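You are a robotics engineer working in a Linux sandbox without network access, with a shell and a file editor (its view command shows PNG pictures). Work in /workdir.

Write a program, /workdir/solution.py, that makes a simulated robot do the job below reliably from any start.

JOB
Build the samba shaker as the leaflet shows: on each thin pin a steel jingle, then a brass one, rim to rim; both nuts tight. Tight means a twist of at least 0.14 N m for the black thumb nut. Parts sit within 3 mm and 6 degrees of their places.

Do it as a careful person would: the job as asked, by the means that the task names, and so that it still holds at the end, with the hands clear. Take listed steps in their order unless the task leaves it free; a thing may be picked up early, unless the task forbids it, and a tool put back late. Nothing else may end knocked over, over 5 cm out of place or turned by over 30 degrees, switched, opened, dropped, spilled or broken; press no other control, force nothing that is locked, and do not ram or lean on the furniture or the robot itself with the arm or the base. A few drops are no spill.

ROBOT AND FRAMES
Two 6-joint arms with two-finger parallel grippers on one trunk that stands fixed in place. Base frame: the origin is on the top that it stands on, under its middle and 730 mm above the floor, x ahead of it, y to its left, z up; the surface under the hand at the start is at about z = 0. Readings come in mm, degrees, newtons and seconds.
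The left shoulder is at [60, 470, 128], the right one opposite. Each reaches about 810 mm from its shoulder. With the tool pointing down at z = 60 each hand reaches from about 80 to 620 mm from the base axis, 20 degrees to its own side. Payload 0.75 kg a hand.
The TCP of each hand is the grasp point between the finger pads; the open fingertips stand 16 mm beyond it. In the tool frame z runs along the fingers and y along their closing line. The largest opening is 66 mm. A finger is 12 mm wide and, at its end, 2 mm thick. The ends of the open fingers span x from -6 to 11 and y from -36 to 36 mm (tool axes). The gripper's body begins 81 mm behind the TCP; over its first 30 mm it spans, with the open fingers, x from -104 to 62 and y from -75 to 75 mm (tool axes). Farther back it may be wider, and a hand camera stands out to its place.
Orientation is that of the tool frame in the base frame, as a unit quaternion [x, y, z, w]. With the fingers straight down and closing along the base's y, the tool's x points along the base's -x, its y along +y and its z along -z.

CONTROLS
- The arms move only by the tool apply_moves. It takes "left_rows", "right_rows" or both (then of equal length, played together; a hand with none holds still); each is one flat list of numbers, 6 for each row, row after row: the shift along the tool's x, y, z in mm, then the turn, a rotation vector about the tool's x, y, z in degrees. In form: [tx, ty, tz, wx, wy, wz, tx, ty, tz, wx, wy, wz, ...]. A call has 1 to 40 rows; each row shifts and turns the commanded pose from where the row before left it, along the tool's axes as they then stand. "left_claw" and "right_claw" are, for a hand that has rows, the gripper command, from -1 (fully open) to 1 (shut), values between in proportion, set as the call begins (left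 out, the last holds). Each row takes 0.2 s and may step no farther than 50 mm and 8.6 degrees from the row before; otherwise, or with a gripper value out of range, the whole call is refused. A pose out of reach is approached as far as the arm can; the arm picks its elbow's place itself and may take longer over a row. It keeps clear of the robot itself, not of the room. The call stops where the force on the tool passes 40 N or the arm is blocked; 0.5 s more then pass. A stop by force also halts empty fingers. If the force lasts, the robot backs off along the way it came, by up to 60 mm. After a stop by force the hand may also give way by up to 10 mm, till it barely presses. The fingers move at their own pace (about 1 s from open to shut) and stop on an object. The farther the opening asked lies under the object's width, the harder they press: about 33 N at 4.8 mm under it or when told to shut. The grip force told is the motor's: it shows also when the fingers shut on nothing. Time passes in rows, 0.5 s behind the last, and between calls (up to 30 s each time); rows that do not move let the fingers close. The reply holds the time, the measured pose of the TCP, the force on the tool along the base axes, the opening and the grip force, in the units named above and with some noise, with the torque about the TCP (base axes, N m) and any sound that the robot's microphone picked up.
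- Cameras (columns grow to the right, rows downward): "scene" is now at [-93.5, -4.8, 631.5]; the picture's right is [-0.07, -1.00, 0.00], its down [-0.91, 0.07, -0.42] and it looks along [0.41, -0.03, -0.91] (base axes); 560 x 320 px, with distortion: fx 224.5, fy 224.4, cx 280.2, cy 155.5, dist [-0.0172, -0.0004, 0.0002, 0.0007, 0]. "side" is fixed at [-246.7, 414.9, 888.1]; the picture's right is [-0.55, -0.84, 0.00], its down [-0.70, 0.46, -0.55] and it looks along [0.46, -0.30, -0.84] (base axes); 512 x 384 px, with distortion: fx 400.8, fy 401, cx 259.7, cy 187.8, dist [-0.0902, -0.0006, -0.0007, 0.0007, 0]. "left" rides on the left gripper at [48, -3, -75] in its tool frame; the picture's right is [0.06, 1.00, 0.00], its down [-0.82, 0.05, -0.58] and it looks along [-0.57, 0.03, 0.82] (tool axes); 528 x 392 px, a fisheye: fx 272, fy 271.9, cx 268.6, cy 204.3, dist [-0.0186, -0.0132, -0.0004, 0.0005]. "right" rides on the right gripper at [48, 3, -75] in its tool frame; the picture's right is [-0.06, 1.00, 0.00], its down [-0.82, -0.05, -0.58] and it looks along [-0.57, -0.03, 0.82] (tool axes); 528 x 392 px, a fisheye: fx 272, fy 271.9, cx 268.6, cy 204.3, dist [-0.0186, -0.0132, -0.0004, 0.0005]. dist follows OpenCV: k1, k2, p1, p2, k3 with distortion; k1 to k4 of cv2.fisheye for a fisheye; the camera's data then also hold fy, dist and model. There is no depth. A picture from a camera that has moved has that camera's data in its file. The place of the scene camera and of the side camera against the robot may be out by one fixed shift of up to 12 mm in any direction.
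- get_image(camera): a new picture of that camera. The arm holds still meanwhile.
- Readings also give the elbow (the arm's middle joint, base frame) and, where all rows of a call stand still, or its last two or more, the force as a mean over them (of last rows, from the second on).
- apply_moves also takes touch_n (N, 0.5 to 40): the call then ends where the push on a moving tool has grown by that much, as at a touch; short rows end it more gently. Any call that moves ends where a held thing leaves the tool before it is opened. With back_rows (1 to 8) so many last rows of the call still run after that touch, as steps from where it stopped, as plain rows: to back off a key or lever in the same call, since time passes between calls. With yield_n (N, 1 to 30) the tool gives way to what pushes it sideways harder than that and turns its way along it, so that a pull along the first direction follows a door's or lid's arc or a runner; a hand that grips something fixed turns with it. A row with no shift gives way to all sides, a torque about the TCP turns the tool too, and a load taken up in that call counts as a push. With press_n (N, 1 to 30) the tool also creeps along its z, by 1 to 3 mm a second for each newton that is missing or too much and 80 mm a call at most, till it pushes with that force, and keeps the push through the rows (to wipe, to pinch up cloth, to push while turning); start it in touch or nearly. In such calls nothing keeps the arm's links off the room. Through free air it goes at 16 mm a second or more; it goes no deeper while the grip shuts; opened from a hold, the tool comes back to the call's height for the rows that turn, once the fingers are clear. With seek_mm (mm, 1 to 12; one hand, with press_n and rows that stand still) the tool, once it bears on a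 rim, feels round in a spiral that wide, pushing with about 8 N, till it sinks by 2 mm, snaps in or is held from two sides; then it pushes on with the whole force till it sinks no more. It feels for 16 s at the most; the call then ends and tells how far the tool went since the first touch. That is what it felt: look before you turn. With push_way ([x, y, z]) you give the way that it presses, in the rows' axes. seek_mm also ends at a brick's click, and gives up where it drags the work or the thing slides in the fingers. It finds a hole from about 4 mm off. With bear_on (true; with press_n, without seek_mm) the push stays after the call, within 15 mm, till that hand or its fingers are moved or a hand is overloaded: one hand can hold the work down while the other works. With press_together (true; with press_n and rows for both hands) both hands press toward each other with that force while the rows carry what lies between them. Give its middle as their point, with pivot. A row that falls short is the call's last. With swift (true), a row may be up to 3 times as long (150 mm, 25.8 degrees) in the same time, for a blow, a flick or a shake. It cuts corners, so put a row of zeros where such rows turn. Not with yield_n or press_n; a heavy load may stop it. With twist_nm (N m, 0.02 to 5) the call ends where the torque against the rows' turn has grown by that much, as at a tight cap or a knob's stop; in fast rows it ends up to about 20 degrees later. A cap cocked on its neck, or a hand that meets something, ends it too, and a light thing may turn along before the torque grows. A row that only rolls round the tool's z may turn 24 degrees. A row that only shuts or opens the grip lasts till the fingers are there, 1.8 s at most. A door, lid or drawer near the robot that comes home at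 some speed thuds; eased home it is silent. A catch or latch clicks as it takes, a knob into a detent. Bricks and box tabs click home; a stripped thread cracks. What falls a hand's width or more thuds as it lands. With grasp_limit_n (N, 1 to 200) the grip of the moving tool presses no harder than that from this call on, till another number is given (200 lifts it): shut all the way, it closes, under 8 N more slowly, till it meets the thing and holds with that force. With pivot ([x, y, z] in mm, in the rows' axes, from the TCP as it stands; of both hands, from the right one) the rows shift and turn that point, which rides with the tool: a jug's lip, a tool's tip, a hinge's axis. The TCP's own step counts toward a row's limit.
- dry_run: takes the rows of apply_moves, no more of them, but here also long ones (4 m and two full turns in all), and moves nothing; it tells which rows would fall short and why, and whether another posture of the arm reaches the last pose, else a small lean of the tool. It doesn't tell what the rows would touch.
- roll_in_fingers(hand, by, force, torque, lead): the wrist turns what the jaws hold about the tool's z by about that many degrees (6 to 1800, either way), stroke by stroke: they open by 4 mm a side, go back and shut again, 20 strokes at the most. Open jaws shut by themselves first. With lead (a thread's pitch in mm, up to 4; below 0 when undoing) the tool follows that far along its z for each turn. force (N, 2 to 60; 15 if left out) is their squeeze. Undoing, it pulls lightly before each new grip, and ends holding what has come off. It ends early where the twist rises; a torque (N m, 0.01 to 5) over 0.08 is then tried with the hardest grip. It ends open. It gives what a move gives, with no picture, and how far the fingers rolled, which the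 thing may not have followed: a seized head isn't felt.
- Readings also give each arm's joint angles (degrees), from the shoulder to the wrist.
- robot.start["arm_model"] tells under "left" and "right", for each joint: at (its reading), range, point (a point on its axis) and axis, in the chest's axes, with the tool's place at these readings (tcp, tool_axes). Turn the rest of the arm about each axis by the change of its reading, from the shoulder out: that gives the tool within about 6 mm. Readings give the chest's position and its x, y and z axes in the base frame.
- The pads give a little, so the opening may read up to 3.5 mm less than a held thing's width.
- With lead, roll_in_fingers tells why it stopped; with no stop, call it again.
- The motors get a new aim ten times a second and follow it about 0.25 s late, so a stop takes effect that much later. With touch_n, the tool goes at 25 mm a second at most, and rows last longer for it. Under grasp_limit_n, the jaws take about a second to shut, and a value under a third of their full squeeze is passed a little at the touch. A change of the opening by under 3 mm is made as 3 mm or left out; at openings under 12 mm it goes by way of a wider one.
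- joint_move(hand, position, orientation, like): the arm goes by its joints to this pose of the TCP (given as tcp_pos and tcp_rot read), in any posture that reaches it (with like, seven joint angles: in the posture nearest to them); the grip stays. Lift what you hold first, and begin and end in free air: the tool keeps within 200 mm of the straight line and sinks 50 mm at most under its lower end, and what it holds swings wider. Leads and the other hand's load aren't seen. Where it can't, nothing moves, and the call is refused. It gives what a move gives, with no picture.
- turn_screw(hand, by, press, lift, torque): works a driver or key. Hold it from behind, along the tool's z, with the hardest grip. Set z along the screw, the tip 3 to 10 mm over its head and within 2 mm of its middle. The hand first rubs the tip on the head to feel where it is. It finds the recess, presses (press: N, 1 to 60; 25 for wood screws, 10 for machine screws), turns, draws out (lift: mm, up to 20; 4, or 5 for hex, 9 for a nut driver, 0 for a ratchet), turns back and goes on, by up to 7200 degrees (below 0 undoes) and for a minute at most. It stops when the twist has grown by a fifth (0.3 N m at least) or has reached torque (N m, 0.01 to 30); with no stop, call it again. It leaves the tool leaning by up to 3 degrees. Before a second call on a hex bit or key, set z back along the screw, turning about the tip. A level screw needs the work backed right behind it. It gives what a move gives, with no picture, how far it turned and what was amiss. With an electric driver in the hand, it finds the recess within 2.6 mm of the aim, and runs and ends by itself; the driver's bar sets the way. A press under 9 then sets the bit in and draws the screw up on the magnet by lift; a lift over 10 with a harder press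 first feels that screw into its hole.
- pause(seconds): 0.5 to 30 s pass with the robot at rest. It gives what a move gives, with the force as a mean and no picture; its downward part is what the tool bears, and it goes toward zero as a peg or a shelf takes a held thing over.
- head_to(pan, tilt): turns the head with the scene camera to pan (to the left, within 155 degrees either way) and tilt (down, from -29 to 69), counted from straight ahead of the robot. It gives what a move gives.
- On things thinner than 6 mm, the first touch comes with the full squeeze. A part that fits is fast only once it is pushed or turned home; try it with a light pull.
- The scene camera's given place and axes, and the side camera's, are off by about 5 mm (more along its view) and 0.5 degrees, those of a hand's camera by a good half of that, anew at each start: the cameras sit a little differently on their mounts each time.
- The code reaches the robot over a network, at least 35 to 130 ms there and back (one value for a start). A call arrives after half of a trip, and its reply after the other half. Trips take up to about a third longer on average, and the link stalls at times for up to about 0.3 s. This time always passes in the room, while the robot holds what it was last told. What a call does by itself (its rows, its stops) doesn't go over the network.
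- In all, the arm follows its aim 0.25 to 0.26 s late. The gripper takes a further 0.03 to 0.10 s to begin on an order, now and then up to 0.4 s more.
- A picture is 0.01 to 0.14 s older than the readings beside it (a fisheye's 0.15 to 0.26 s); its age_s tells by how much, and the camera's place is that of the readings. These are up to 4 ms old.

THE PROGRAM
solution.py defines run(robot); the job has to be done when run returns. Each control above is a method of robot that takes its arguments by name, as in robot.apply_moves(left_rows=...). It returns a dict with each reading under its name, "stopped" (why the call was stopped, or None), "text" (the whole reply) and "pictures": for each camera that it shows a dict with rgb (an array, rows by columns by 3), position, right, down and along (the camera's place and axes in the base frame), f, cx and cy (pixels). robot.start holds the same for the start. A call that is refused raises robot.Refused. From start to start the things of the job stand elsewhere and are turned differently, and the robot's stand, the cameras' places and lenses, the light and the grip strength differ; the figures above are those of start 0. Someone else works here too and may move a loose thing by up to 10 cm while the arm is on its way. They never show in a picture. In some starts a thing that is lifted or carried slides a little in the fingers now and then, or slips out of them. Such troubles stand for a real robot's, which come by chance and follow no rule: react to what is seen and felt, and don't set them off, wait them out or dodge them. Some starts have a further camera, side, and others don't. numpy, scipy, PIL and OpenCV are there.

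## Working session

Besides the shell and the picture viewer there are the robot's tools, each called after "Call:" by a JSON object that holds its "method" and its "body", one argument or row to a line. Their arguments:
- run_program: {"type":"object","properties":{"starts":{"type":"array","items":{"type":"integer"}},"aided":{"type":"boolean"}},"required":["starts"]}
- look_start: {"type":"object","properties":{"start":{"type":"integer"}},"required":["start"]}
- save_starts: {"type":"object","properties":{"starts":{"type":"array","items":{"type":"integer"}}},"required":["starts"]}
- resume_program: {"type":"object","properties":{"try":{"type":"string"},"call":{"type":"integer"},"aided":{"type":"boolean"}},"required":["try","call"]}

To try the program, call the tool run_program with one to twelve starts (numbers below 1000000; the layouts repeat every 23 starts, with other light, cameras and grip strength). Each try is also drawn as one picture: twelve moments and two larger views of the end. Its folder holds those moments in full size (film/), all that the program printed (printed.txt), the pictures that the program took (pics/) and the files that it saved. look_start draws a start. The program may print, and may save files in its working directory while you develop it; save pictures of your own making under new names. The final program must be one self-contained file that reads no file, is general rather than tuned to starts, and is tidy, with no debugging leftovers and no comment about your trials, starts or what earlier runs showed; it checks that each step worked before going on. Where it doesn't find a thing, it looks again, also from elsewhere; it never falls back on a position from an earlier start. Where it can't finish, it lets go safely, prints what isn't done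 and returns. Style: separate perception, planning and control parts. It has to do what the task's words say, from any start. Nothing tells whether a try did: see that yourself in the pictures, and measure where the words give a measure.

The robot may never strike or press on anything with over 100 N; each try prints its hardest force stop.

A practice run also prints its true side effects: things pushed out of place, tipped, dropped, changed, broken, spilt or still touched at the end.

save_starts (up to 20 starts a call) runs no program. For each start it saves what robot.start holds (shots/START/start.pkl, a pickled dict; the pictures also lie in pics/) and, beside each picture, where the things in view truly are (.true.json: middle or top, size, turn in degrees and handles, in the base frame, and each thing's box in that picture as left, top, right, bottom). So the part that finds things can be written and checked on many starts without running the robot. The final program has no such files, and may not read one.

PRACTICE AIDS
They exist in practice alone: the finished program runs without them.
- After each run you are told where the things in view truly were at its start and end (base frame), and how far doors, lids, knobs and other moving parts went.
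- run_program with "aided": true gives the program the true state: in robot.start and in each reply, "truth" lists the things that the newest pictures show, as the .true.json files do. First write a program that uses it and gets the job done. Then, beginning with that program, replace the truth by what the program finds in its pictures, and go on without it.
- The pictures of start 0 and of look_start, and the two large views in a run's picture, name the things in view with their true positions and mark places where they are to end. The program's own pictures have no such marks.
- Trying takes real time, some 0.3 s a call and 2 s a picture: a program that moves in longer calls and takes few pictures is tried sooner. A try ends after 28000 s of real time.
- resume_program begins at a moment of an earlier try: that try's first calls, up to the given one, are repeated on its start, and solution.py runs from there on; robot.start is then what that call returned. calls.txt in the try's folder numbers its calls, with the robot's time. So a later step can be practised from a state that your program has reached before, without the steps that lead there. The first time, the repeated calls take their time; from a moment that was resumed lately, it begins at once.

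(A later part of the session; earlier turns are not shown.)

```bash
cd /workdir && cat src/h_job.py dev/hooks.py dev/x3.py dev/build.sh dev/show.sh dev/ed.py dev/tr.py dev/plans.py dev/load.py dev/P.py; ls; ls tries 2>/dev/null | tail -20
```

```text
# ======================================================================================
# THE JOB
# ======================================================================================


class Seat:
    """A part's place on the frame."""

    def __init__(self, frame, kind, along, level):
        self.frame, self.kind, self.along, self.level = frame, kind, along, level
        self.pin_top = STUD_TOP if along in STUDS or kind is RAIL else PIN_TOP
        self.near_enough = {NUT: 1.8, RAIL: 4.5}.get(kind, 6.5)
        self.part, self.tight = None, kind is not NUT

    def __str__(self):
        return f"{self.kind.name} at {self.along:+.0f} mm along the frame"

    @property
    def pose(self):
        return self.frame.pose @ flat_pose(self.along, 0, z=self.level)

    @property
    def filled(self):
        return self.part is not None and self.part.parent is self.frame

    @property
    def done(self):
        return self.filled and self.tight

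    def fits(self, part):
        """Whether a part that was found by itself lies in this seat."""
        shift = (part.pose - self.pose)[:3, 3]
        return np.hypot(*shift[:2]) < 3.5 and -7 < shift[2] < 3 and angle_between(part.pose[:3, 2], UP) < 12

    def take(self, part):
        part.put(self.along, 0, level=self.level, parent=self.frame, sigma=0.6)
        self.part, part.astray = part, False


class Job:
    """The leaflet's steps in their order, each tried again after a mishap."""

    ATTEMPTS = 14

    def __init__(self, robot):
        self.bench = Bench(robot)
        self.world = self.bench.world
        steps = ((STEEL, THIN_PINS, BAR_TOP), (BRASS, THIN_PINS, BAR_TOP + STEEL.height),
                 (SPACER, (0.0,) + STUDS, BAR_TOP), (RAIL, (0.0,), RAIL_TOP - RAIL.height), (NUT, STUDS, THREAD_START))
        self.seats = [Seat(self.world.frame, kind, x, level) for kind, places, level in steps for x in places]
        self.transfer = None

    def spare(self, kind):
        return [t for t in self.world.things if t.kind is kind and t.parent is not self.world.frame]

    def gather(self, kind):
        """Makes sure that the whereabouts of the stray parts of a kind, and of one part at least, are known."""
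        missing = [t for t in self.world.parts if t.kind is kind and not t.known]
        if not any(t.astray for t in missing) and not self.bench.find(lambda: self.spare(kind)):
            missing[0].lose(self.world.frame.pose)
        for part in (t for t in missing if t.astray):
            self.bench.track_down(part)
        if not self.bench.find(lambda: self.spare(kind)):
            raise Unfinished(f"no {kind.name} is to be seen")

    def plan(self, seat):
        """The cheapest way to bring a part to a seat, or else a step nearer to it; stray parts go first."""
        spare = self.spare(seat.kind)
        for parts in ([t for t in spare if t.astray], [t for t in spare if not t.astray]):
            for planner in (plan_mounting, plan_relay, plan_tipping) * bool(parts):
                plans = [(planner(self.bench.arms, self.bench.room(t), t.kind, t.pose, seat.pose), t) for t in parts]
                transfer, part = min(plans, key=lambda entry: entry[0].cost)
                if transfer.cost < np.inf:
                    return transfer, part
        raise Unfinished(f"no {seat.kind.name} can be brought to its place")

    def advance(self, seat):
        """Does the next thing that a seat needs."""
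        bench, world = self.bench, self.world
        if not bench.find(lambda: world.frame.known):
            raise Unfinished("the frame is nowhere to be seen")
        if seat.filled:
            seat.tight = NutDriver(bench, seat).tighten()
            return
        if self.transfer is None or self.transfer.arm.load is None:
            self.gather(seat.kind)
            for part in filter(seat.fits, self.spare(seat.kind)):
                seat.take(part)
                return
            self.transfer, part = self.plan(seat)
            bench.pick(self.transfer, part)
        elif self.transfer.arm.askew and self.transfer.spot is None:
            bench.set_down(self.transfer.arm)
            return
        if self.transfer.spot is not None:
            bench.put_down(self.transfer)
            return
        mounter = (RailMounter if seat.kind is RAIL else Mounter)(bench, self.transfer, seat)
        seat.take(mounter.mount())
        if not mounter.sits_well(seat.part):
            seat.part.lose(seat.pose)

    def fill(self, seat):
        troubled = False
        for _ in range(self.ATTEMPTS):
            try:
                if troubled:
                    self.bench.recover()
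                troubled = False
                self.advance(seat)
            except Mishap as mishap:
                print(f"Trying again: {mishap}")
                troubled = True
            if seat.done and not troubled:
                return
        raise Unfinished(f"the {seat} could not be fitted")

    def assemble(self):
        for seat in self.seats:
            if not seat.done:
                self.fill(seat)

    def build(self):
        try:
            self.bench.calibrate()
            self.assemble()
        except (Mishap, Unfinished) as trouble:
            print(f"Giving up: {trouble}")
        try:
            self.bench.withdraw()
        except Mishap as mishap:
            print(f"The hands could not be withdrawn: {mishap}")
        for seat in (s for s in self.seats if not s.done):
            print(f"Not done: the {seat}")


def run(robot):
    Job(robot).build()


# ---- development hooks
import pickle, time, sys, traceback, os
np.set_printoptions(precision=1, suppress=True, linewidth=220)
class Rec:
    def __init__(s, robot): s.r=robot; s.start=robot.start; s.Refused=robot.Refused; s.n=0; s.t=0; s.log=[]
    def __getattr__(s, name):
        if name.startswith('__') or name=='r': raise AttributeError(name)
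        def f(**kw):
            s.n+=1
            r=getattr(s.r,name)(**kw); s.t=r.get('t',s.t)
            if r.get('stopped') and 'torque grew' not in r['stopped']: say('   STOPPED',name,r['stopped'][:200])
            if 'sound' in r['text'].lower() or 'heard' in r['text'].lower(): say('   SOUND',[l for l in r['text'].split('\n') if 'sound' in l.lower() or 'heard' in l.lower()])
            if name in('roll_in_fingers',) or 'seek_mm' in kw: say('   TEXT',[l for l in r['text'].split('\n') if not l.startswith(('left_','right_','chest','head pan','t:'))])
            s.log.append((s.n,name,kw,{k:v for k,v in r.items() if k not in('pictures',)})); return r
        return f
REC=None
LOG=open('log.txt','w')
def say(*a):
    print('[%d]'%(REC.n if REC else 0),*a,file=LOG,flush=True)
    if str(a[0]).startswith(('END','   STOP','   SOUND','!')): print('[%d]'%(REC.n if REC else 0),*a)
def wrap(cls,name,after=None,before=None):
    f0=getattr(cls,name)
    def f(self,*a,**k):
        c=before(self,*a,**k) if before else None
        r=f0(self,*a,**k)
        if after: after(self,r,c,*a,**k)
        return r
    setattr(cls,name,f)
def overlay(view,world,scale=2,extra=()):
    p=view.aim(); im=cv2.resize(np.ascontiguousarray(p.rgb[...,::-1]).astype(np.uint8),None,fx=scale,fy=scale,interpolation=cv2.INTER_CUBIC)
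    items=[(s,t.pose) for t in world.things if t.kind is not LEAFLET for s in t.kind.shapes+t.kind.extras]+[(s,w()) for s,w in view.riders[2:]]+list(extra)
    for s,w in items:
        pts,_=s.edges(w,p.camera,0.02,True)
        for x,y in (p.pixels(pts)+.5)*scale-.5:
            if abs(x)<4000 and abs(y)<4000: cv2.circle(im,(int(x*16),int(y*16)),10,(255,0,255),-1,cv2.LINE_AA,4)
    return im
VIEWS=[]; NOTE=[]
def m_before(self,view,thing,*a): self.last_fit=None; return thing.pose.copy()
def m_after(self,r,p0,view,thing,*a):
    f=self.last_fit
    if r is not None and f is not None and view.joints is not None: NOTE.append('%s%s %.2f %s'%(thing.kind.name[:3],'' if r else '!!!',f.support,(f.pose[:3,3]-p0[:3,3]) if thing.kind is not BOARD else ''))
    if not thing.kind.period and thing.parent is not self.frame and view.joints is not None: say('   measure',NOTE[-1] if r is not None and NOTE else 'unseen'); NOTE.clear()
wrap(World,'measure',m_after,m_before)
def l_after(self,view,c,arm):
    h=''
    if arm.load is not None: f,g=arm.eye.last_hold; h='hold %.2f/%.2f %s tilt %s'%(f.support,g.support,arm.hold[:3,3],np.degrees(np.arcsin(arm.hold[:2,2])))
    view.n=REC.n; say('   look',arm.side,'z %.0f'%arm.tool[2,3],h,' | '.join(NOTE)); NOTE.clear()
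    cv2.imwrite('v%04d.jpg'%REC.n,overlay(view,self.world,1.5),[1,88])
    VIEWS.append(dict(n=REC.n,side=arm.side,camera=view.camera(),mount=arm.eye.mount(),opening=arm.opening,load=arm.load and arm.load.kind.name,hold=arm.hold,things=[(t.kind.name,t.pose) for t in self.world.things]))
wrap(HandEye,'measure_load',lambda self,r,c,*a:r[0] is None and say('   askew %.2f %.2f'%tuple(f.support for f in self.last_hold)))
wrap(Bench,'look',l_after,lambda *a:NOTE.clear())
def s_after(self,r,n0,goal,point=(0,0,0),*a,**k): say('   settle',r,REC.n-n0,place(self.tool,point)-place(goal,point),'rot',np.degrees(turn_vector(self.tool[:3,:3]@goal[:3,:3].T)))
wrap(Arm,'settle',s_after,lambda *a,**k:REC.n)
def li_after(self,r,c,goal,*a,**k):
    if k.get('free') is False: say('   push',self.tool[:3,3]-goal[:3,3],'F',self.force)
wrap(Arm,'line',li_after)
wrap(Arm,'dip',lambda self,r,c,goal,point,*a,**k:say('   dip',place(self.tool,point)-place(goal,point),'rot',np.degrees(turn_vector(self.tool[:3,:3]@goal[:3,:3].T)),'F',self.force))
wrap(Mounter,'peck',lambda self,r,c,aim:say('   PECK',self.seat.kind.name,r,'gap %.1f'%self.gap))
wrap(Arm,'set_opening',lambda self,r,c,o,**k:say('   opening',o,'->',self.opening))
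wrap(Job,'plan',lambda self,r,c,seat,*a:say('PLAN t=%.0f'%REC.t,seat,'cost %.1f'%r[0].cost,r[0].arm and r[0].arm.side,'tilt %.0f'%np.degrees(r[0].tilt),'from',r[1].pose[:3,3],'head %.0f %.0f'%tuple(np.degrees([r[0].take_heading,r[0].give_heading])),'to',seat.pose[:3,3],'' if r[0].spot is None else 'via %s lean %.0f'%(r[0].spot[:3,3],angle_between(r[0].spot[:3,2],UP))))
wrap(Arm,'roll',lambda self,r,c,a,*b,**k:say('   roll %.0f'%np.degrees(a),r,'at %.0f'%np.degrees(self.joints[5]),'M',self.twist,'F',self.force))
wrap(NutDriver,'snug',lambda self,r,c,f:say('! snug %.2f friction %.2f level %.1f'%(r,f,self.nut.level)))
def o_after(self,view,c):
    cv2.imwrite('v%04d.jpg'%REC.n,overlay(view,self.world,2),[1,88]); say('   overview missing',[t.kind.name for t in self.world.everything if not t.known and not t.held])
wrap(Bench,'overview',o_after)
def print(*a,**k):
    import builtins
    if 'file' not in k and not str(a[0]).startswith('['): say('!',*a)
    else: builtins.print(*a,**k)
wrap(World,'inspect',lambda self,r,c,view,part:say('   inspect %.2f'%self.last_fit.support,None if r is None else r*[1,1,1,57.3,57.3,57.3]))
def truth_near(name,c):
    t=[e for e in REC.log if e[1]=='get_image'][-1][3].get('truth')
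    if not t: return ''
    t=t['things'] if isinstance(t,dict) else t
    x=[x for x in t if name in x['name']]
    if not x: return 'truth none'
    x=min(x,key=lambda x:np.linalg.norm(x['centre']-c)); return 'truth %s tilt %d yaw %d'%([int(v) for v in x['centre']],x['tilt'],x['yaw'])
IDENT=[]
def i_before(self,views,part,spot,room):
    self.last_fits=None
    IDENT.append(dict(n=REC.n,kind=part.kind.name,spot=spot,views=[v.n for v in views],cameras=[v.camera() for v in views],tools=[v.riders[0][1]() for v in views],table=views[0].picture.table,things=[(t.kind.name,t.pose,t.parent is self.frame) for t in self.things]))
def i_after(self,r,c,views,part,spot,room):
    mid=place(part.pose,UP*part.kind.height/2) if r else spot[:3,3]
    fits=sorted(self.last_fits or [],key=lambda e:-e[0]); shown=[]
    for m,f in fits:
        if all(angle_between(f.pose[:3,2],g.pose[:3,2])>25 for _,g in shown): shown.append((m,f))
    say('! IDENT',part.kind.name,r,mid,'lean %.0f'%angle_between(part.pose[:3,2],UP),'|',' '.join('%.2f/%.2f@%.0f'%(m,f.support,angle_between(f.pose[:3,2],UP)) for m,f in shown[:3]),'|',truth_near(part.kind.name,mid))
    ims=[]
    for v in views:
        im=overlay(v,self,2); x,y=np.clip((v.picture.pixels(mid)*2).astype(int),130,[1056-130,784-130]); ims.append(im[y-130:y+130,x-130:x+130])
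    cv2.imwrite('i%04d.jpg'%REC.n,np.hstack(ims),[1,90])
wrap(World,'identify',i_after,i_before)
import types
_m=types.ModuleType('sol'); sys.modules['sol']=_m
for _k,_v in list(globals().items()):
    if isinstance(_v,type) and _v.__module__==Job.__module__ or isinstance(_v,type) and _v.__module__=='sol': setattr(_m,_k,_v)
for _v in list(vars(_m).values()):
    if isinstance(_v,type): _v.__module__='sol'
KINDS={k:v for k,v in globals().items() if isinstance(v,Kind)}
class Pk(pickle.Pickler):
    def persistent_id(s,o):
        if isinstance(o,Kind): return [k for k,v in KINDS.items() if v is o][0]
        if isinstance(o,Rec): return 'robot'
        if isinstance(o,(Fit,View)): return 'none'
class Un(pickle.Unpickler):
    def persistent_load(s,k): return REC if k=='robot' else None if k=='none' else KINDS[k]
def checkpoint(job):
    with open('ck%d.pkl'%REC.n,'wb') as f: Pk(f).dump((job,REC.n))
wrap(Job,'fill',None,lambda self,seat:checkpoint(self))
def run(robot):
    global REC
    REC=Rec(robot); t0=time.time()
    try:
        if robot.start['t']>0.5:
            job,REC.n=Un(open(open('/workdir/dev/resume.txt').read().strip(),'rb')).load()
            if 'experiment' in globals(): experiment(job)
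            else: job.bench.calibrate=lambda:None; job.build()
        else:
            job=Job(REC); job.build()
        checkpoint(job)
    except Exception: traceback.print_exc(file=sys.stdout,limit=-3)
    say('END robot t %.0f real %.0f cpu %.0f'%(REC.t,time.time()-t0,time.process_time()))
    pickle.dump(dict(ident=IDENT,views=VIEWS,log=REC.log,start=robot.start),open('log.pkl','wb'))

# ---- injected drops
RNG=None; DROPPED=set()
_travel=Arm.travel
def travel(self,room,goal,**o):
    global RNG
    if RNG is None: RNG=np.random.default_rng(int(abs(REC.start['left_tcp_pos'][0])*10))
    p=self.load
    if p is not None and id(p) not in DROPPED:
        DROPPED.add(id(p))
        if RNG.random()<{STEEL:.5,BRASS:.5,SPACER:.7,NUT:1,RAIL:.6}[p.kind]:
            self.rise(); ps=plan_route(self.chain,room,self.joints,goal,hand_points(self.opening))
            self.drive(ps[:int(RNG.uniform(.15,.95)*len(ps))+1])
            try: self.line(self.tool@pose(rotation=turn(RNG.normal(0,.02 if p.kind is RAIL else .13,3))))
            except Mishap: pass
            self.set_opening(66); self.note(self.robot.pause(seconds=1.5))
            raise Mishap('DROP %s at %s'%(p.kind.name,self.load_pose[:3,3]))
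    return _travel(self,room,goal,**o)
Arm.travel=travel
def assemble(self):
    for seat in self.seats:
        try:
            if not seat.done: self.fill(seat)
        except Unfinished as u:
            print('FAILED',u); self.bench.withdraw()
Job.assemble=assemble
#!/bin/bash
cd /workdir; cat src/[a-z]_*.py > solution.py; for f in "$@"; do cat dev/$f.py >> solution.py; done; python3 -m py_compile solution.py && wc -l solution.py
show () 
{ 
    awk -v a=$2 -v b=$3 '{n=substr($1,2)+0} n>=a&&n<=b' $1 | sed -E 's/ +/ /g' | cut -c1-${4:-170}
}
def sub(f,a,b,n=1):
    f=f if '/' in f else [g for g in __import__('glob').glob('/workdir/src/'+f+'_*.py')][0]
    s=open(f).read(); assert s.count(a)>=1,(f,a); assert n==0 or s.count(a)==1,(f,a,s.count(a)); open(f,'w').write(s.replace(a,b))
def between(f,a,b,new):
    f=f if '/' in f else [g for g in __import__('glob').glob('/workdir/src/'+f+'_*.py')][0]
    s=open(f).read(); i=s.index(a); j=s.index(b,i) if b else len(s); open(f,'w').write(s[:i]+new+s[j:])
"""tr.py run a b word: truth of things over calls"""
import sys,pickle
L=pickle.load(open(sys.argv[1]+'/log.pkl','rb'))
for n,name,kw,r in L['log']:
    if name=='get_image' and int(sys.argv[2])<=n<=int(sys.argv[3]):
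        t=r['truth']; t=t['things'] if isinstance(t,dict) else t
        print(n,kw['camera'],' | '.join('%s %s y%d t%d'%(x['name'].split()[-2][:3]+x['name'].split()[-1][:3],[int(v) for v in x['centre']],x['yaw'],x['tilt']) for x in t if any(w in x['name'] for w in sys.argv[4:])))
exec(open('dev/P.py').read())
import time
KN={'green shaker frame':FRAME,'steel jingle':STEEL,'brass jingle':BRASS,'red spacer':SPACER,'yellow top rail':RAIL,'black thumb nut':NUT,'jingle peg board':BOARD}
class A: pass
def setup(s):
    st=pickle.load(open(f'shots/{s}/start.pkl','rb')); E=Estimate(); arms=[]
    for side in('left','right'):
        a=A(); a.side=side; a.chain=Chain(E,st,side); arms.append(a)
    T=[]
    for f in sorted(glob.glob(f'shots/{s}/pics/*.true.json')):
        t=json.load(open(f)); t=t['things'] if isinstance(t,dict) else t
        for x in t:
            if x['name'] in KN and not any(u.kind is KN[x['name']] and np.linalg.norm(u.pose[:2,3]-x['centre'][:2])<3 for u in T):
                k=KN[x['name']]; u=Thing(E,k); u.put(*x['centre'][:2],np.radians(x['yaw']),PEG_LEVELS.get(k,0)); T.append(u)
    return arms,T
if __name__=='__main__':
  for s in map(int,sys.argv[1:]):
    arms,T=setup(s); fr=[t for t in T if t.kind is FRAME][0]; out=[]; t0=time.time()
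    steps=((STEEL,THIN_PINS,12),(BRASS,THIN_PINS,19),(SPACER,(0.0,)+STUDS,12),(RAIL,(0.0,),42),(NUT,STUDS,57.4))
    for k,xs,lv in steps:
        for x in xs:
            seat=Seat(fr,k,x,lv); ps=[t for t in T if t.kind is k and t.parent is None]
            if not ps: out.append('?'); continue
            for pl in (plan_mounting,plan_relay):
                tr,p=min(((pl(arms,Room([u for u in T if u is not t]),k,t.pose,seat.pose),t) for t in ps),key=lambda e:e[0].cost)
                if tr.cost<np.inf: break
            out.append('%s%s%.0f/%.0f'%('' if pl is plan_mounting else 'v',tr.arm and tr.arm.side[0].upper(),np.degrees(tr.tilt),tr.cost)); seat.take(p)
            if k is NUT:
                r=plan_roles(arms,Room(T),seat.pose,fr.pose@flat_pose(-np.sign(x)*195,0)); out.append('[%s]'%(r and r[0].side[0]+'%.0f'%np.degrees(r[2])))
    print(s,' '.join(out),'%.0fs'%(time.time()-t0),flush=True)
def load_run(run):
    L=pickle.load(open(run+'/log.pkl','rb')); files=sorted((f for f in glob.glob(run+'/pics/*.png') if not f.split('/')[-1].startswith('000_')),key=lambda f:int(f.split('/')[-1].split('_')[0]))
    calls=[e for e in L['log'] if e[1]=='get_image']; files=files[len(files)-len(calls):] if L.get('start',{}).get('t',1)!=0 else files[:len(calls)]
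    L['files']={e[0]:f for e,f in zip(calls,files)}; return L
def data_of(f):
    d=json.load(open(f[:-3]+'json')); d['rgb']=cv2.imread(f)[...,::-1]; return d
import sys,pickle,glob,json
for f in sorted(glob.glob('/workdir/src/[a-z]_*.py')): exec(compile(open(f).read(),f,'exec'))
np.set_printoptions(precision=2,suppress=True,linewidth=200)
__pycache__
dev
pics
runs
shots
solution.py
src
src_bak1
src_bak2
src_bak3
start0
view
```

```bash
cd /workdir && ls runs | tail -30; cp -r src src_bak4; du -sh runs; df -h . | tail -1; cat dev/m.py; grep -h "IDENT" runs/023_start*/log.txt | cut -c1-190
```

```text
007_start6
007_start7
007_start8
007_start9
008_start0
009_start0
010_start0
011_start0
012_start0
013_start0
014_start0
015_start0
016_start0
017_start0
018_start1
018_start2
018_start3
019_start3
020_start3
021_start3
022_start1
022_start3
022_start4
022_start5
022_start6
022_start7
023_start0
023_start11
023_start2
023_start3
1.4G	runs
/dev/vda        252G  2.9G   79G   4% /
#!/usr/bin/env python3
"""montage: m.py out scale cols files..."""
import sys, cv2, numpy as np, os
out,scale,cols=sys.argv[1],float(sys.argv[2]),int(sys.argv[3])
ims=[]
for f in sys.argv[4:]:
    crop=None; rot=False
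    if f.endswith('@'): rot=True; f=f[:-1]
    if ':' in f: f,c=f.split(':'); crop=[int(v) for v in c.split(',')]
    im=cv2.imread(f)
    if crop: im=im[crop[1]:crop[3],crop[0]:crop[2]]
    if rot: im=im[::-1,::-1]
    im=cv2.resize(im,None,fx=scale,fy=scale,interpolation=cv2.INTER_CUBIC)
    cv2.putText(im,os.path.basename(f)[:-4],(4,14),0,0.5,(255,0,255),1)
    ims.append(im)
h=max(i.shape[0] for i in ims); w=max(i.shape[1] for i in ims)
rows=(len(ims)+cols-1)//cols
M=np.zeros((rows*h,cols*w,3),np.uint8)
for k,i in enumerate(ims): M[k//cols*h:k//cols*h+i.shape[0],k%cols*w:k%cols*w+i.shape[1]]=i
cv2.imwrite('view/'+out+'.png',M)
[98] ! IDENT steel jingle True [412.4 209.5   9.2] lean 23 | 0.75/0.78@23 0.68/0.74@157 0.15/0.26@72 | truth [413, 209, 11] tilt 22 yaw -159
[249] ! IDENT brass jingle True [ 392.4 -154.4   28.4] lean 38 | 0.76/0.79@38 0.63/0.65@142 0.29/0.33@161 | 
[318] ! IDENT brass jingle True [303.3 -76.6  20. ] lean 43 | 0.80/0.82@43 0.72/0.79@141 0.15/0.49@159 | truth [302, -77, 19] tilt 45 yaw -95
[388] ! IDENT brass jingle True [392.6 -33.9   3.5] lean 0 | 0.86/0.86@2 0.58/0.69@178 0.26/0.32@122 | truth [392, -35, 4] tilt 0 yaw -108
[484] ! IDENT spacer True [365.9 103.5   7.6] lean 89 | 0.95/0.97@89 0.95/0.97@91 0.65/0.74@114 | truth [367, 103, 7] tilt 90 yaw -17
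[517] ! IDENT spacer True [ 417.9 -400.9   15. ] lean 0 | 0.99/0.99@180 0.99/0.99@0 0.50/0.50@153 | truth [417, -403, 15] tilt 0 yaw -131
[581] ! IDENT spacer True [ 118.8 -147.5    7.5] lean 90 | 0.99/1.00@90 0.99/1.00@90 0.53/0.63@115 | truth [118, -146, 7] tilt 90 yaw -45
[618] ! IDENT spacer True [ 418.2 -423.6   15. ] lean 0 | 1.00/1.00@0 1.00/1.00@180 0.48/0.48@28 | truth [417, -426, 15] tilt 0 yaw -28
[685] ! IDENT spacer True [238.1 171.1   7.9] lean 90 | 0.95/0.95@90 0.95/0.95@90 0.56/0.67@115 | truth [239, 171, 7] tilt 90 yaw -109
[722] ! IDENT spacer True [123.3 131.9   7. ] lean 89 | 0.98/1.00@89 0.97/0.99@90 0.41/0.59@62 | truth [124, 132, 7] tilt 90 yaw -159
[754] ! IDENT spacer True [119.1 150.5  15. ] lean 0 | 0.99/1.00@0 0.99/1.00@180 0.39/0.39@32 | truth [120, 150, 15] tilt 180 yaw 168
[825] ! IDENT rail True [385.7  73.    5. ] lean 0 | 0.73/0.73@1 | truth [387, 72, 5] tilt 0 yaw -84
[889] ! IDENT thumb nut True [ 282.  -262.2    7.8] lean 23 | 0.63/0.71@23 0.58/0.65@23 0.57/0.66@35 | truth [281, -262, 10] tilt 54 yaw -7
[1033] ! IDENT thumb nut True [ 384.5 -423.5   11.4] lean 90 | 0.77/0.78@90 0.50/0.59@24 0.45/0.54@21 | truth [384, -426, 11] tilt 90 yaw -81
[1053] ! IDENT thumb nut True [ 385.1 -423.3   11.2] lean 89 | 0.80/0.81@89 0.53/0.60@1 0.43/0.53@26 | truth [384, -426, 11] tilt 90 yaw -81
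[1069] ! IDENT thumb nut True [ 385.2 -423.2   11. ] lean 89 | 0.79/0.79@89 0.52/0.59@2 0.43/0.53@24 | truth [384, -426, 11] tilt 90 yaw -81
[1103] ! IDENT thumb nut True [ 469.7 -422.4    9.5] lean 0 | 0.91/0.93@2 0.76/0.79@29 0.66/0.67@54 | truth [467, -425, 10] tilt 0 yaw -72
[1269] ! IDENT thumb nut True [287.6  97.4  63.7] lean 32 | 0.57/0.57@32 0.53/0.54@27 0.43/0.46@36 | truth [289, 99, 61] tilt 0 yaw 101
[1359] ! IDENT thumb nut True [414.4 -39.7   9.9] lean 88 | 0.73/0.74@88 0.45/0.57@11 0.45/0.56@44 | truth [414, -42, 11] tilt 90 yaw 139
[1395] ! IDENT thumb nut False [254.1 246.6   0. ] lean 3 |  | truth [141, 28, 11] tilt 90 yaw 16
[1411] ! IDENT thumb nut True [141.1  27.9  11.5] lean 91 | 0.73/0.74@91 0.41/0.50@12 0.41/0.50@15 | truth [141, 28, 11] tilt 90 yaw 16
[1445] ! IDENT thumb nut True [111.3 146.3  10.7] lean 90 | 0.81/0.81@90 0.61/0.68@3 0.54/0.61@26 | truth [112, 146, 11] tilt 90 yaw 115
[1474] ! IDENT thumb nut True [110.2 167.3  11. ] lean 91 | 0.71/0.72@91 0.45/0.55@12 0.41/0.44@96 | truth [111, 168, 11] tilt 90 yaw -159
[1524] ! IDENT thumb nut True [117.5 136.4   9.5] lean 0 | 0.80/0.83@4 0.62/0.66@24 0.60/0.62@48 | truth [119, 137, 10] tilt 0 yaw -126
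[64] ! IDENT steel jingle True [ 246.5 -117.9    9.7] lean 20 | 0.81/0.81@20 0.62/0.71@159 0.31/0.34@70 | truth [247, -120, 11] tilt 20 yaw -80
[220] ! IDENT brass jingle True [ 299.7 -335.6   22.8] lean 20 | 0.75/0.75@20 0.56/0.68@164 -0.05/0.26@86 | truth [302, -338, 22] tilt 22 yaw -78
[464] ! IDENT spacer True [ 146.1 -218.1    7.1] lean 89 | 0.97/0.99@89 0.97/0.99@91 0.30/0.49@132 | truth [147, -220, 7] tilt 90 yaw -5
[496] ! IDENT spacer True [420.1 399.5  15. ] lean 0 | 0.98/1.00@0 0.98/1.00@180 0.48/0.49@28 | 
[596] ! IDENT thumb nut True [ 258.7 -213.2   10.6] lean 89 | 0.74/0.74@89 0.50/0.58@36 0.49/0.58@5 | truth [260, -215, 11] tilt 90 yaw -159
[628] ! IDENT thumb nut True [  52.7 -142.9   10.5] lean 91 | 0.76/0.77@91 0.51/0.59@6 0.50/0.59@26 | truth [54, -145, 11] tilt 90 yaw -110
[666] ! IDENT thumb nut True [  69.1 -148.9    9.5] lean 0 | 0.77/0.80@6 0.63/0.68@27 0.60/0.64@50 | truth [72, -153, 10] tilt 0 yaw 45
[819] ! IDENT thumb nut True [118.6 -52.8   9.6] lean 50 | 0.87/0.91@50 0.76/0.84@17 0.56/0.62@39 | truth [119, -56, 10] tilt 54 yaw -17
[63] ! IDENT steel jingle True [394.6 157.7   7. ] lean 172 | 0.60/0.61@172 0.48/0.58@7 0.27/0.28@58 | truth [398, 157, 4] tilt 180 yaw -19
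[93] ! IDENT steel jingle True [357.3 121.4   6.5] lean 173 | 0.64/0.65@173 0.47/0.57@7 0.27/0.28@60 | truth [360, 121, 4] tilt 180 yaw -115
[138] ! IDENT steel jingle True [417.5 456.4   3.5] lean 0 | 0.86/0.90@2 0.65/0.74@178 0.22/0.25@58 | truth [421, 456, 4] tilt 0 yaw -92
[200] ! IDENT steel jingle True [419.6 171.    8.8] lean 12 | 0.46/0.68@12 0.31/0.55@168 0.21/0.28@129 | truth [423, 170, 9] tilt 16 yaw -82
[269] ! IDENT steel jingle True [411.4 448.6   3.5] lean 0 | 0.83/0.87@2 0.68/0.74@172 0.22/0.25@60 | truth [416, 449, 4] tilt 0 yaw 165
[361] ! IDENT brass jingle True [ 318.2 -126.1    8.6] lean 11 | 0.66/0.69@11 0.55/0.60@167 0.29/0.51@158 | truth [319, -128, 9] tilt 14 yaw -43
[415] ! IDENT brass jingle True [ 299.8 -148.4   13.6] lean 177 | 0.78/0.78@177 0.60/0.62@4 0.25/0.40@120 | truth [301, -150, 15] tilt 177 yaw -179
[445] ! IDENT brass jingle True [ 403.5 -469.     3.3] lean 179 | 0.97/0.99@179 0.80/0.80@13 0.15/0.36@59 | truth [405, -470, 4] tilt 180 yaw 80
[474] ! IDENT brass jingle True [ 372.3 -159.6   14. ] lean 2 | 0.59/0.59@2 0.36/0.49@171 0.24/0.50@159 | truth [373, -161, 14] tilt 0 yaw -113
[506] ! IDENT brass jingle True [ 381.6 -155.5   13.9] lean 3 | 0.68/0.70@3 0.43/0.56@176 0.22/0.54@149 | truth [382, -157, 14] tilt 0 yaw -104
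[575] ! IDENT brass jingle True [ 406.1 -128.5    3.5] lean 177 | 0.90/0.92@177 0.72/0.77@7 0.26/0.45@52 | truth [407, -131, 4] tilt 180 yaw 164
[645] ! IDENT spacer True [476.9 -96.    5.9] lean 90 | 0.84/0.88@90 0.83/0.88@90 0.63/0.76@114 | truth [478, -98, 7] tilt 90 yaw -102
[678] ! IDENT spacer True [  88.6 -133.2    4.5] lean 89 | 0.90/0.98@91 0.90/0.97@90 0.52/0.70@59 | truth [89, -134, 7] tilt 90 yaw -81
[714] ! IDENT spacer True [ 401.4 -346.7    7.1] lean 88 | 0.93/0.95@92 0.92/0.95@89 0.53/0.67@65 | truth [403, -349, 7] tilt 90 yaw -87
[730] ! IDENT spacer True [ 401.4 -346.7    7.2] lean 89 | 0.96/0.98@91 0.96/0.98@91 0.48/0.61@65 | truth [403, -349, 7] tilt 90 yaw -87
[746] ! IDENT spacer True [ 401.2 -346.7    7. ] lean 90 | 0.92/0.94@90 0.92/0.94@89 0.32/0.52@40 | truth [403, -349, 7] tilt 90 yaw -87
[762] ! IDENT spacer True [ 401.2 -346.7    7.3] lean 89 | 0.95/0.97@91 0.95/0.97@89 0.49/0.63@65 | truth [403, -349, 7] tilt 90 yaw -87
[778] ! IDENT spacer True [ 401.2 -346.7    7.2] lean 90 | 0.95/0.96@90 0.95/0.96@90 0.33/0.50@141 | truth [403, -349, 7] tilt 90 yaw -87
[794] ! IDENT spacer True [ 401.3 -346.7    7. ] lean 90 | 0.96/0.98@90 0.95/0.98@90 0.35/0.54@42 | truth [403, -349, 7] tilt 90 yaw -87
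[810] ! IDENT spacer True [ 401.  -346.7    7.3] lean 89 | 0.93/0.95@91 0.92/0.94@89 0.54/0.66@66 | truth [403, -349, 7] tilt 90 yaw -87
[826] ! IDENT spacer True [ 401.  -346.5    7.1] lean 90 | 0.95/0.97@90 0.95/0.98@89 0.51/0.63@114 | truth [403, -349, 7] tilt 90 yaw -87
[842] ! IDENT spacer True [ 401.1 -346.5    7.2] lean 90 | 0.92/0.94@90 0.92/0.94@90 0.31/0.52@40 | truth [403, -349, 7] tilt 90 yaw -87
[858] ! IDENT spacer True [ 401.  -346.7    7.2] lean 90 | 0.94/0.95@90 0.93/0.95@89 0.33/0.51@141 | truth [403, -349, 7] tilt 90 yaw -87
[874] ! IDENT spacer True [ 401.1 -346.5    6.9] lean 90 | 0.96/0.98@90 0.96/0.98@90 0.34/0.53@142 | truth [403, -349, 7] tilt 90 yaw -87
[890] ! IDENT spacer True [ 401.1 -346.6    6.7] lean 88 | 0.94/0.98@88 0.94/0.97@91 0.34/0.52@141 | truth [403, -349, 7] tilt 90 yaw -87
[906] ! IDENT spacer True [ 401.  -346.6    7.4] lean 90 | 0.96/0.98@90 0.96/0.97@90 0.32/0.50@141 | truth [403, -349, 7] tilt 90 yaw -87
[922] ! IDENT spacer True [ 401.  -346.6    6.9] lean 87 | 0.90/0.93@87 0.89/0.92@92 0.51/0.63@113 | truth [403, -349, 7] tilt 90 yaw -87
[938] ! IDENT spacer True [ 400.9 -346.5    7.1] lean 89 | 0.94/0.96@91 0.94/0.96@91 0.48/0.62@65 | truth [403, -349, 7] tilt 90 yaw -87
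[954] ! IDENT spacer True [ 400.8 -346.4    7.2] lean 90 | 0.94/0.96@90 0.94/0.95@91 0.48/0.61@66 | truth [403, -349, 7] tilt 90 yaw -87
[970] ! IDENT spacer True [ 400.9 -346.5    7.2] lean 90 | 0.96/0.98@90 0.95/0.96@90 0.31/0.52@39 | truth [403, -349, 7] tilt 90 yaw -87
[986] ! IDENT spacer True [ 400.8 -346.4    7.2] lean 90 | 0.92/0.94@90 0.92/0.94@90 0.30/0.50@141 | truth [403, -349, 7] tilt 90 yaw -87
[1002] ! IDENT spacer True [ 400.8 -346.3    7.1] lean 89 | 0.96/0.98@91 0.95/0.98@89 0.30/0.49@141 | truth [403, -349, 7] tilt 90 yaw -87
[1018] ! IDENT spacer True [ 400.5 -346.5    7.4] lean 89 | 0.94/0.95@91 0.93/0.95@89 0.34/0.52@141 | truth [403, -349, 7] tilt 90 yaw -87
[1034] ! IDENT spacer True [ 400.7 -346.5    7.2] lean 90 | 0.91/0.93@90 0.91/0.93@91 0.45/0.60@64 | truth [403, -349, 7] tilt 90 yaw -87
[1050] ! IDENT spacer True [ 400.9 -346.5    7.4] lean 89 | 0.91/0.92@91 0.91/0.92@89 0.28/0.49@140 | truth [403, -349, 7] tilt 90 yaw -87
[1066] ! IDENT spacer True [ 400.8 -346.6    7.3] lean 90 | 0.94/0.95@90 0.93/0.95@89 0.29/0.50@40 | truth [403, -349, 7] tilt 90 yaw -87
[1082] ! IDENT spacer True [ 400.8 -346.4    7.1] lean 90 | 0.97/0.98@90 0.94/0.96@91 0.31/0.50@141 | truth [403, -349, 7] tilt 90 yaw -87
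[1098] ! IDENT spacer True [ 400.8 -346.5    7.2] lean 89 | 0.94/0.96@89 0.93/0.95@89 0.36/0.52@142 | truth [403, -349, 7] tilt 90 yaw -87
[1137] ! IDENT rail True [208.5 -15.5   5. ] lean 0 | 0.63/0.65@4 | truth [210, -16, 5] tilt 0 yaw 96
[1211] ! IDENT thumb nut False [249.2  40.4   0. ] lean 11 | 0.31/0.56@82 0.27/0.52@47 0.25/0.50@96 | truth [-58, -145, 11] tilt 90 yaw 17
[1220] ! IDENT thumb nut False [249.   95.5   0. ] lean 11 | 0.05/0.15@151 0.04/0.21@91 0.02/0.24@82 | truth [-58, -145, 11] tilt 90 yaw 17
[1231] ! IDENT thumb nut True [ -57.8 -144.8    9.2] lean 92 | 0.72/0.76@92 0.44/0.57@22 0.40/0.45@169 | truth [-58, -145, 11] tilt 90 yaw 17
[1270] ! IDENT thumb nut True [  62.8 -140.1    9.4] lean 90 | 0.74/0.77@90 0.52/0.64@15 0.48/0.58@31 | truth [63, -141, 11] tilt 90 yaw 71
[1292] ! IDENT thumb nut True [  62.9 -140.     9.3] lean 90 | 0.71/0.74@90 0.51/0.61@31 0.50/0.63@16 | truth [63, -141, 11] tilt 90 yaw 71
[1313] ! IDENT thumb nut True [  62.8 -139.8    9.4] lean 91 | 0.74/0.77@91 0.54/0.64@7 0.50/0.61@25 | truth [63, -141, 11] tilt 90 yaw 71
[1336] ! IDENT thumb nut True [  62.7 -139.9    9.2] lean 91 | 0.72/0.76@91 0.53/0.62@9 0.46/0.56@32 | truth [63, -141, 11] tilt 90 yaw 71
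[1359] ! IDENT thumb nut True [  62.6 -140.     9.7] lean 90 | 0.75/0.77@90 0.52/0.61@14 0.47/0.56@30 | truth [63, -141, 11] tilt 90 yaw 71
[1381] ! IDENT thumb nut True [  62.5 -139.8    9.4] lean 91 | 0.74/0.77@91 0.53/0.62@10 0.47/0.54@50 | truth [63, -141, 11] tilt 90 yaw 71
[1403] ! IDENT thumb nut True [  62.5 -140.     9.6] lean 90 | 0.71/0.74@90 0.53/0.63@6 0.51/0.61@30 | truth [63, -141, 11] tilt 90 yaw 71
[1455] ! IDENT thumb nut True [ 118.8 -155.4    9.5] lean 0 | 0.77/0.81@4 0.61/0.66@46 0.59/0.63@46 | truth [119, -157, 10] tilt 0 yaw 99
[1646] ! IDENT thumb nut False [244.1  41.4   0. ] lean 32 | 0.41/0.50@29 0.18/0.20@64 0.16/0.17@112 | truth [307, 74, 10] tilt 54 yaw -131
[1655] ! IDENT thumb nut False [245.5 102.3   0. ] lean 32 | 0.21/0.25@15 0.20/0.25@37 0.19/0.26@52 | truth [307, 74, 10] tilt 54 yaw -131
[1664] ! IDENT thumb nut False [312.4  77.1   0. ] lean 32 | 0.41/0.44@46 0.36/0.46@13 0.32/0.37@24 | truth [307, 74, 10] tilt 54 yaw -131
[1673] ! IDENT thumb nut False [303.7 103.4  85.5] lean 32 | 0.40/0.51@27 0.34/0.35@54 0.33/0.41@30 | truth [307, 74, 10] tilt 54 yaw -131
[1684] ! IDENT thumb nut False [ 253.3 -245.1    0. ] lean 32 |  | truth [253, -136, 57] tilt 0 yaw -136
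[1693] ! IDENT thumb nut False [ 271.4 -214.     0. ] lean 32 |  | truth [253, -136, 57] tilt 0 yaw -136
[1702] ! IDENT thumb nut False [ 536.  -160.8    0. ] lean 32 |  | truth [253, -136, 57] tilt 0 yaw -136
[1721] ! IDENT thumb nut False [47.9 19.2  0. ] lean 32 | 0.03/0.23@92 -0.09/0.24@118 -0.13/0.13@87 | truth [253, -136, 57] tilt 0 yaw -136
[1742] ! IDENT thumb nut False [247.2 103.1   0. ] lean 32 | 0.38/0.42@165 0.18/0.25@12 0.17/0.26@56 | truth [307, 74, 10] tilt 54 yaw -131
[1751] ! IDENT thumb nut False [245.8  52.1   0. ] lean 32 | 0.29/0.35@157 0.15/0.24@46 0.13/0.17@96 | truth [307, 74, 10] tilt 54 yaw -131
[1760] ! IDENT thumb nut True [305.2  74.7   9.3] lean 48 | 0.46/0.51@48 0.38/0.51@23 0.34/0.41@27 | truth [307, 74, 10] tilt 54 yaw -131
[1780] ! IDENT thumb nut False [244.1  40.6   0. ] lean 48 | 0.19/0.19@93 0.16/0.25@44 0.14/0.30@56 | truth [307, 74, 10] tilt 54 yaw -131
[1789] ! IDENT thumb nut False [312.5  77.    0. ] lean 48 | 0.40/0.44@48 0.32/0.39@23 0.30/0.39@29 | truth [307, 74, 10] tilt 54 yaw -131
[1798] ! IDENT thumb nut False [248.9 100.2   0. ] lean 48 | 0.36/0.39@32 0.35/0.39@167 0.33/0.38@40 | truth [307, 74, 10] tilt 54 yaw -131
[1809] ! IDENT thumb nut False [ 253.3 -245.1    0. ] lean 48 |  | truth [253, -136, 57] tilt 0 yaw -136
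[1818] ! IDENT thumb nut False [ 271.5 -217.     0. ] lean 48 |  | truth [253, -136, 57] tilt 0 yaw -136
[1827] ! IDENT thumb nut False [ 171.2 -549.2    0. ] lean 48 | 0.09/0.10@108 -0.03/0.22@108 -0.07/0.12@87 | truth [253, -136, 57] tilt 0 yaw -136
[1846] ! IDENT thumb nut False [48.8 14.   0. ] lean 48 | -0.00/0.21@86 -0.13/0.22@118 -0.16/0.18@5 | truth [253, -136, 57] tilt 0 yaw -136
[1868] ! IDENT thumb nut True [302.2  74.2   9.1] lean 34 | 0.44/0.50@34 0.34/0.39@155 0.17/0.17@97 | truth [307, 74, 10] tilt 54 yaw -131
[1884] ! IDENT thumb nut False [245.9  40.4   0. ] lean 34 | 0.39/0.40@126 0.30/0.36@155 0.26/0.33@69 | truth [307, 74, 10] tilt 54 yaw -131
[1893] ! IDENT thumb nut True [304.8  75.7  11.2] lean 64 | 0.48/0.49@64 0.31/0.37@54 0.18/0.22@12 | truth [307, 74, 10] tilt 54 yaw -131
[1910] ! IDENT thumb nut True [303.4  78.9   7.3] lean 27 | 0.42/0.51@27 0.12/0.29@57 0.12/0.20@38 | truth [307, 74, 10] tilt 54 yaw -131
[1926] ! IDENT thumb nut True [305.   75.9  11. ] lean 63 | 0.51/0.52@63 0.18/0.25@24 0.16/0.18@50 | truth [307, 74, 10] tilt 54 yaw -131
[1943] ! IDENT thumb nut False [312.5  77.1   0. ] lean 63 | 0.40/0.45@46 0.31/0.39@22 0.28/0.37@32 | truth [307, 74, 10] tilt 54 yaw -131
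[1952] ! IDENT thumb nut False [244.1  29.    0. ] lean 63 | 0.17/0.27@50 0.13/0.30@59 0.11/0.27@19 | truth [307, 74, 10] tilt 54 yaw -131
[1961] ! IDENT thumb nut False [245.2  79.8   0. ] lean 63 | 0.42/0.52@39 0.21/0.23@44 0.16/0.21@76 | truth [307, 74, 10] tilt 54 yaw -131
[1972] ! IDENT thumb nut False [ 253.5 -244.6    0. ] lean 63 |  | truth [253, -136, 57] tilt 0 yaw -136
[1981] ! IDENT thumb nut False [ 271.3 -212.8    0. ] lean 63 |  | truth [253, -136, 57] tilt 0 yaw -136
[1990] ! IDENT thumb nut False [ 188.9 -545.9    0. ] lean 63 | 0.08/0.10@106 -0.07/0.22@113 -0.10/0.24@30 | truth [253, -136, 57] tilt 0 yaw -136
[2009] ! IDENT thumb nut False [47.8 16.9  0. ] lean 63 | 0.01/0.21@89 -0.09/0.23@116 -0.14/0.20@4 | truth [253, -136, 57] tilt 0 yaw -136
[2023] ! IDENT thumb nut False [ 159.3 -457.     0. ] lean 63 | -0.09/0.00@90 -0.09/0.00@90 -0.11/0.00@40 | truth [253, -136, 57] tilt 0 yaw -136
[2039] ! IDENT thumb nut False [244.1  40.7   0. ] lean 63 | 0.41/0.52@31 0.34/0.40@156 0.17/0.17@99 | truth [307, 74, 10] tilt 54 yaw -131
[2048] ! IDENT thumb nut True [304.6  75.7  11.4] lean 63 | 0.51/0.52@63 0.37/0.41@166 0.18/0.25@37 | truth [307, 74, 10] tilt 54 yaw -131
[2080] ! IDENT thumb nut True [120.9 149.3   7.3] lean 10 | 0.74/0.80@10 0.56/0.63@50 0.55/0.63@33 | truth [124, 149, 10] tilt 0 yaw 138
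[2100] ! IDENT thumb nut False [237.5  93.4   0. ] lean 10 | 0.09/0.12@148 0.04/0.08@96 0.04/0.08@139 | truth [117, 241, 10] tilt 0 yaw 138
[2109] ! IDENT thumb nut True [114.5 240.5   6.9] lean 11 | 0.73/0.80@11 0.56/0.65@46 0.46/0.48@148 | truth [117, 241, 10] tilt 0 yaw 138
[2263] ! IDENT thumb nut True [393.6 425.7   9.5] lean 0 | 0.97/0.98@3 0.69/0.70@47 0.61/0.62@54 | truth [397, 426, 10] tilt 0 yaw -147
```

```bash
cd /workdir && python3 dev/m.py m1 1 2 runs/023_start11/i0889.jpg runs/023_start11/i1269.jpg runs/023_start3/i1760.jpg runs/023_start3/i2109.jpg runs/023_start3/i0063.jpg runs/023_start3/i1646.jpg
```

```text
(no output)
```

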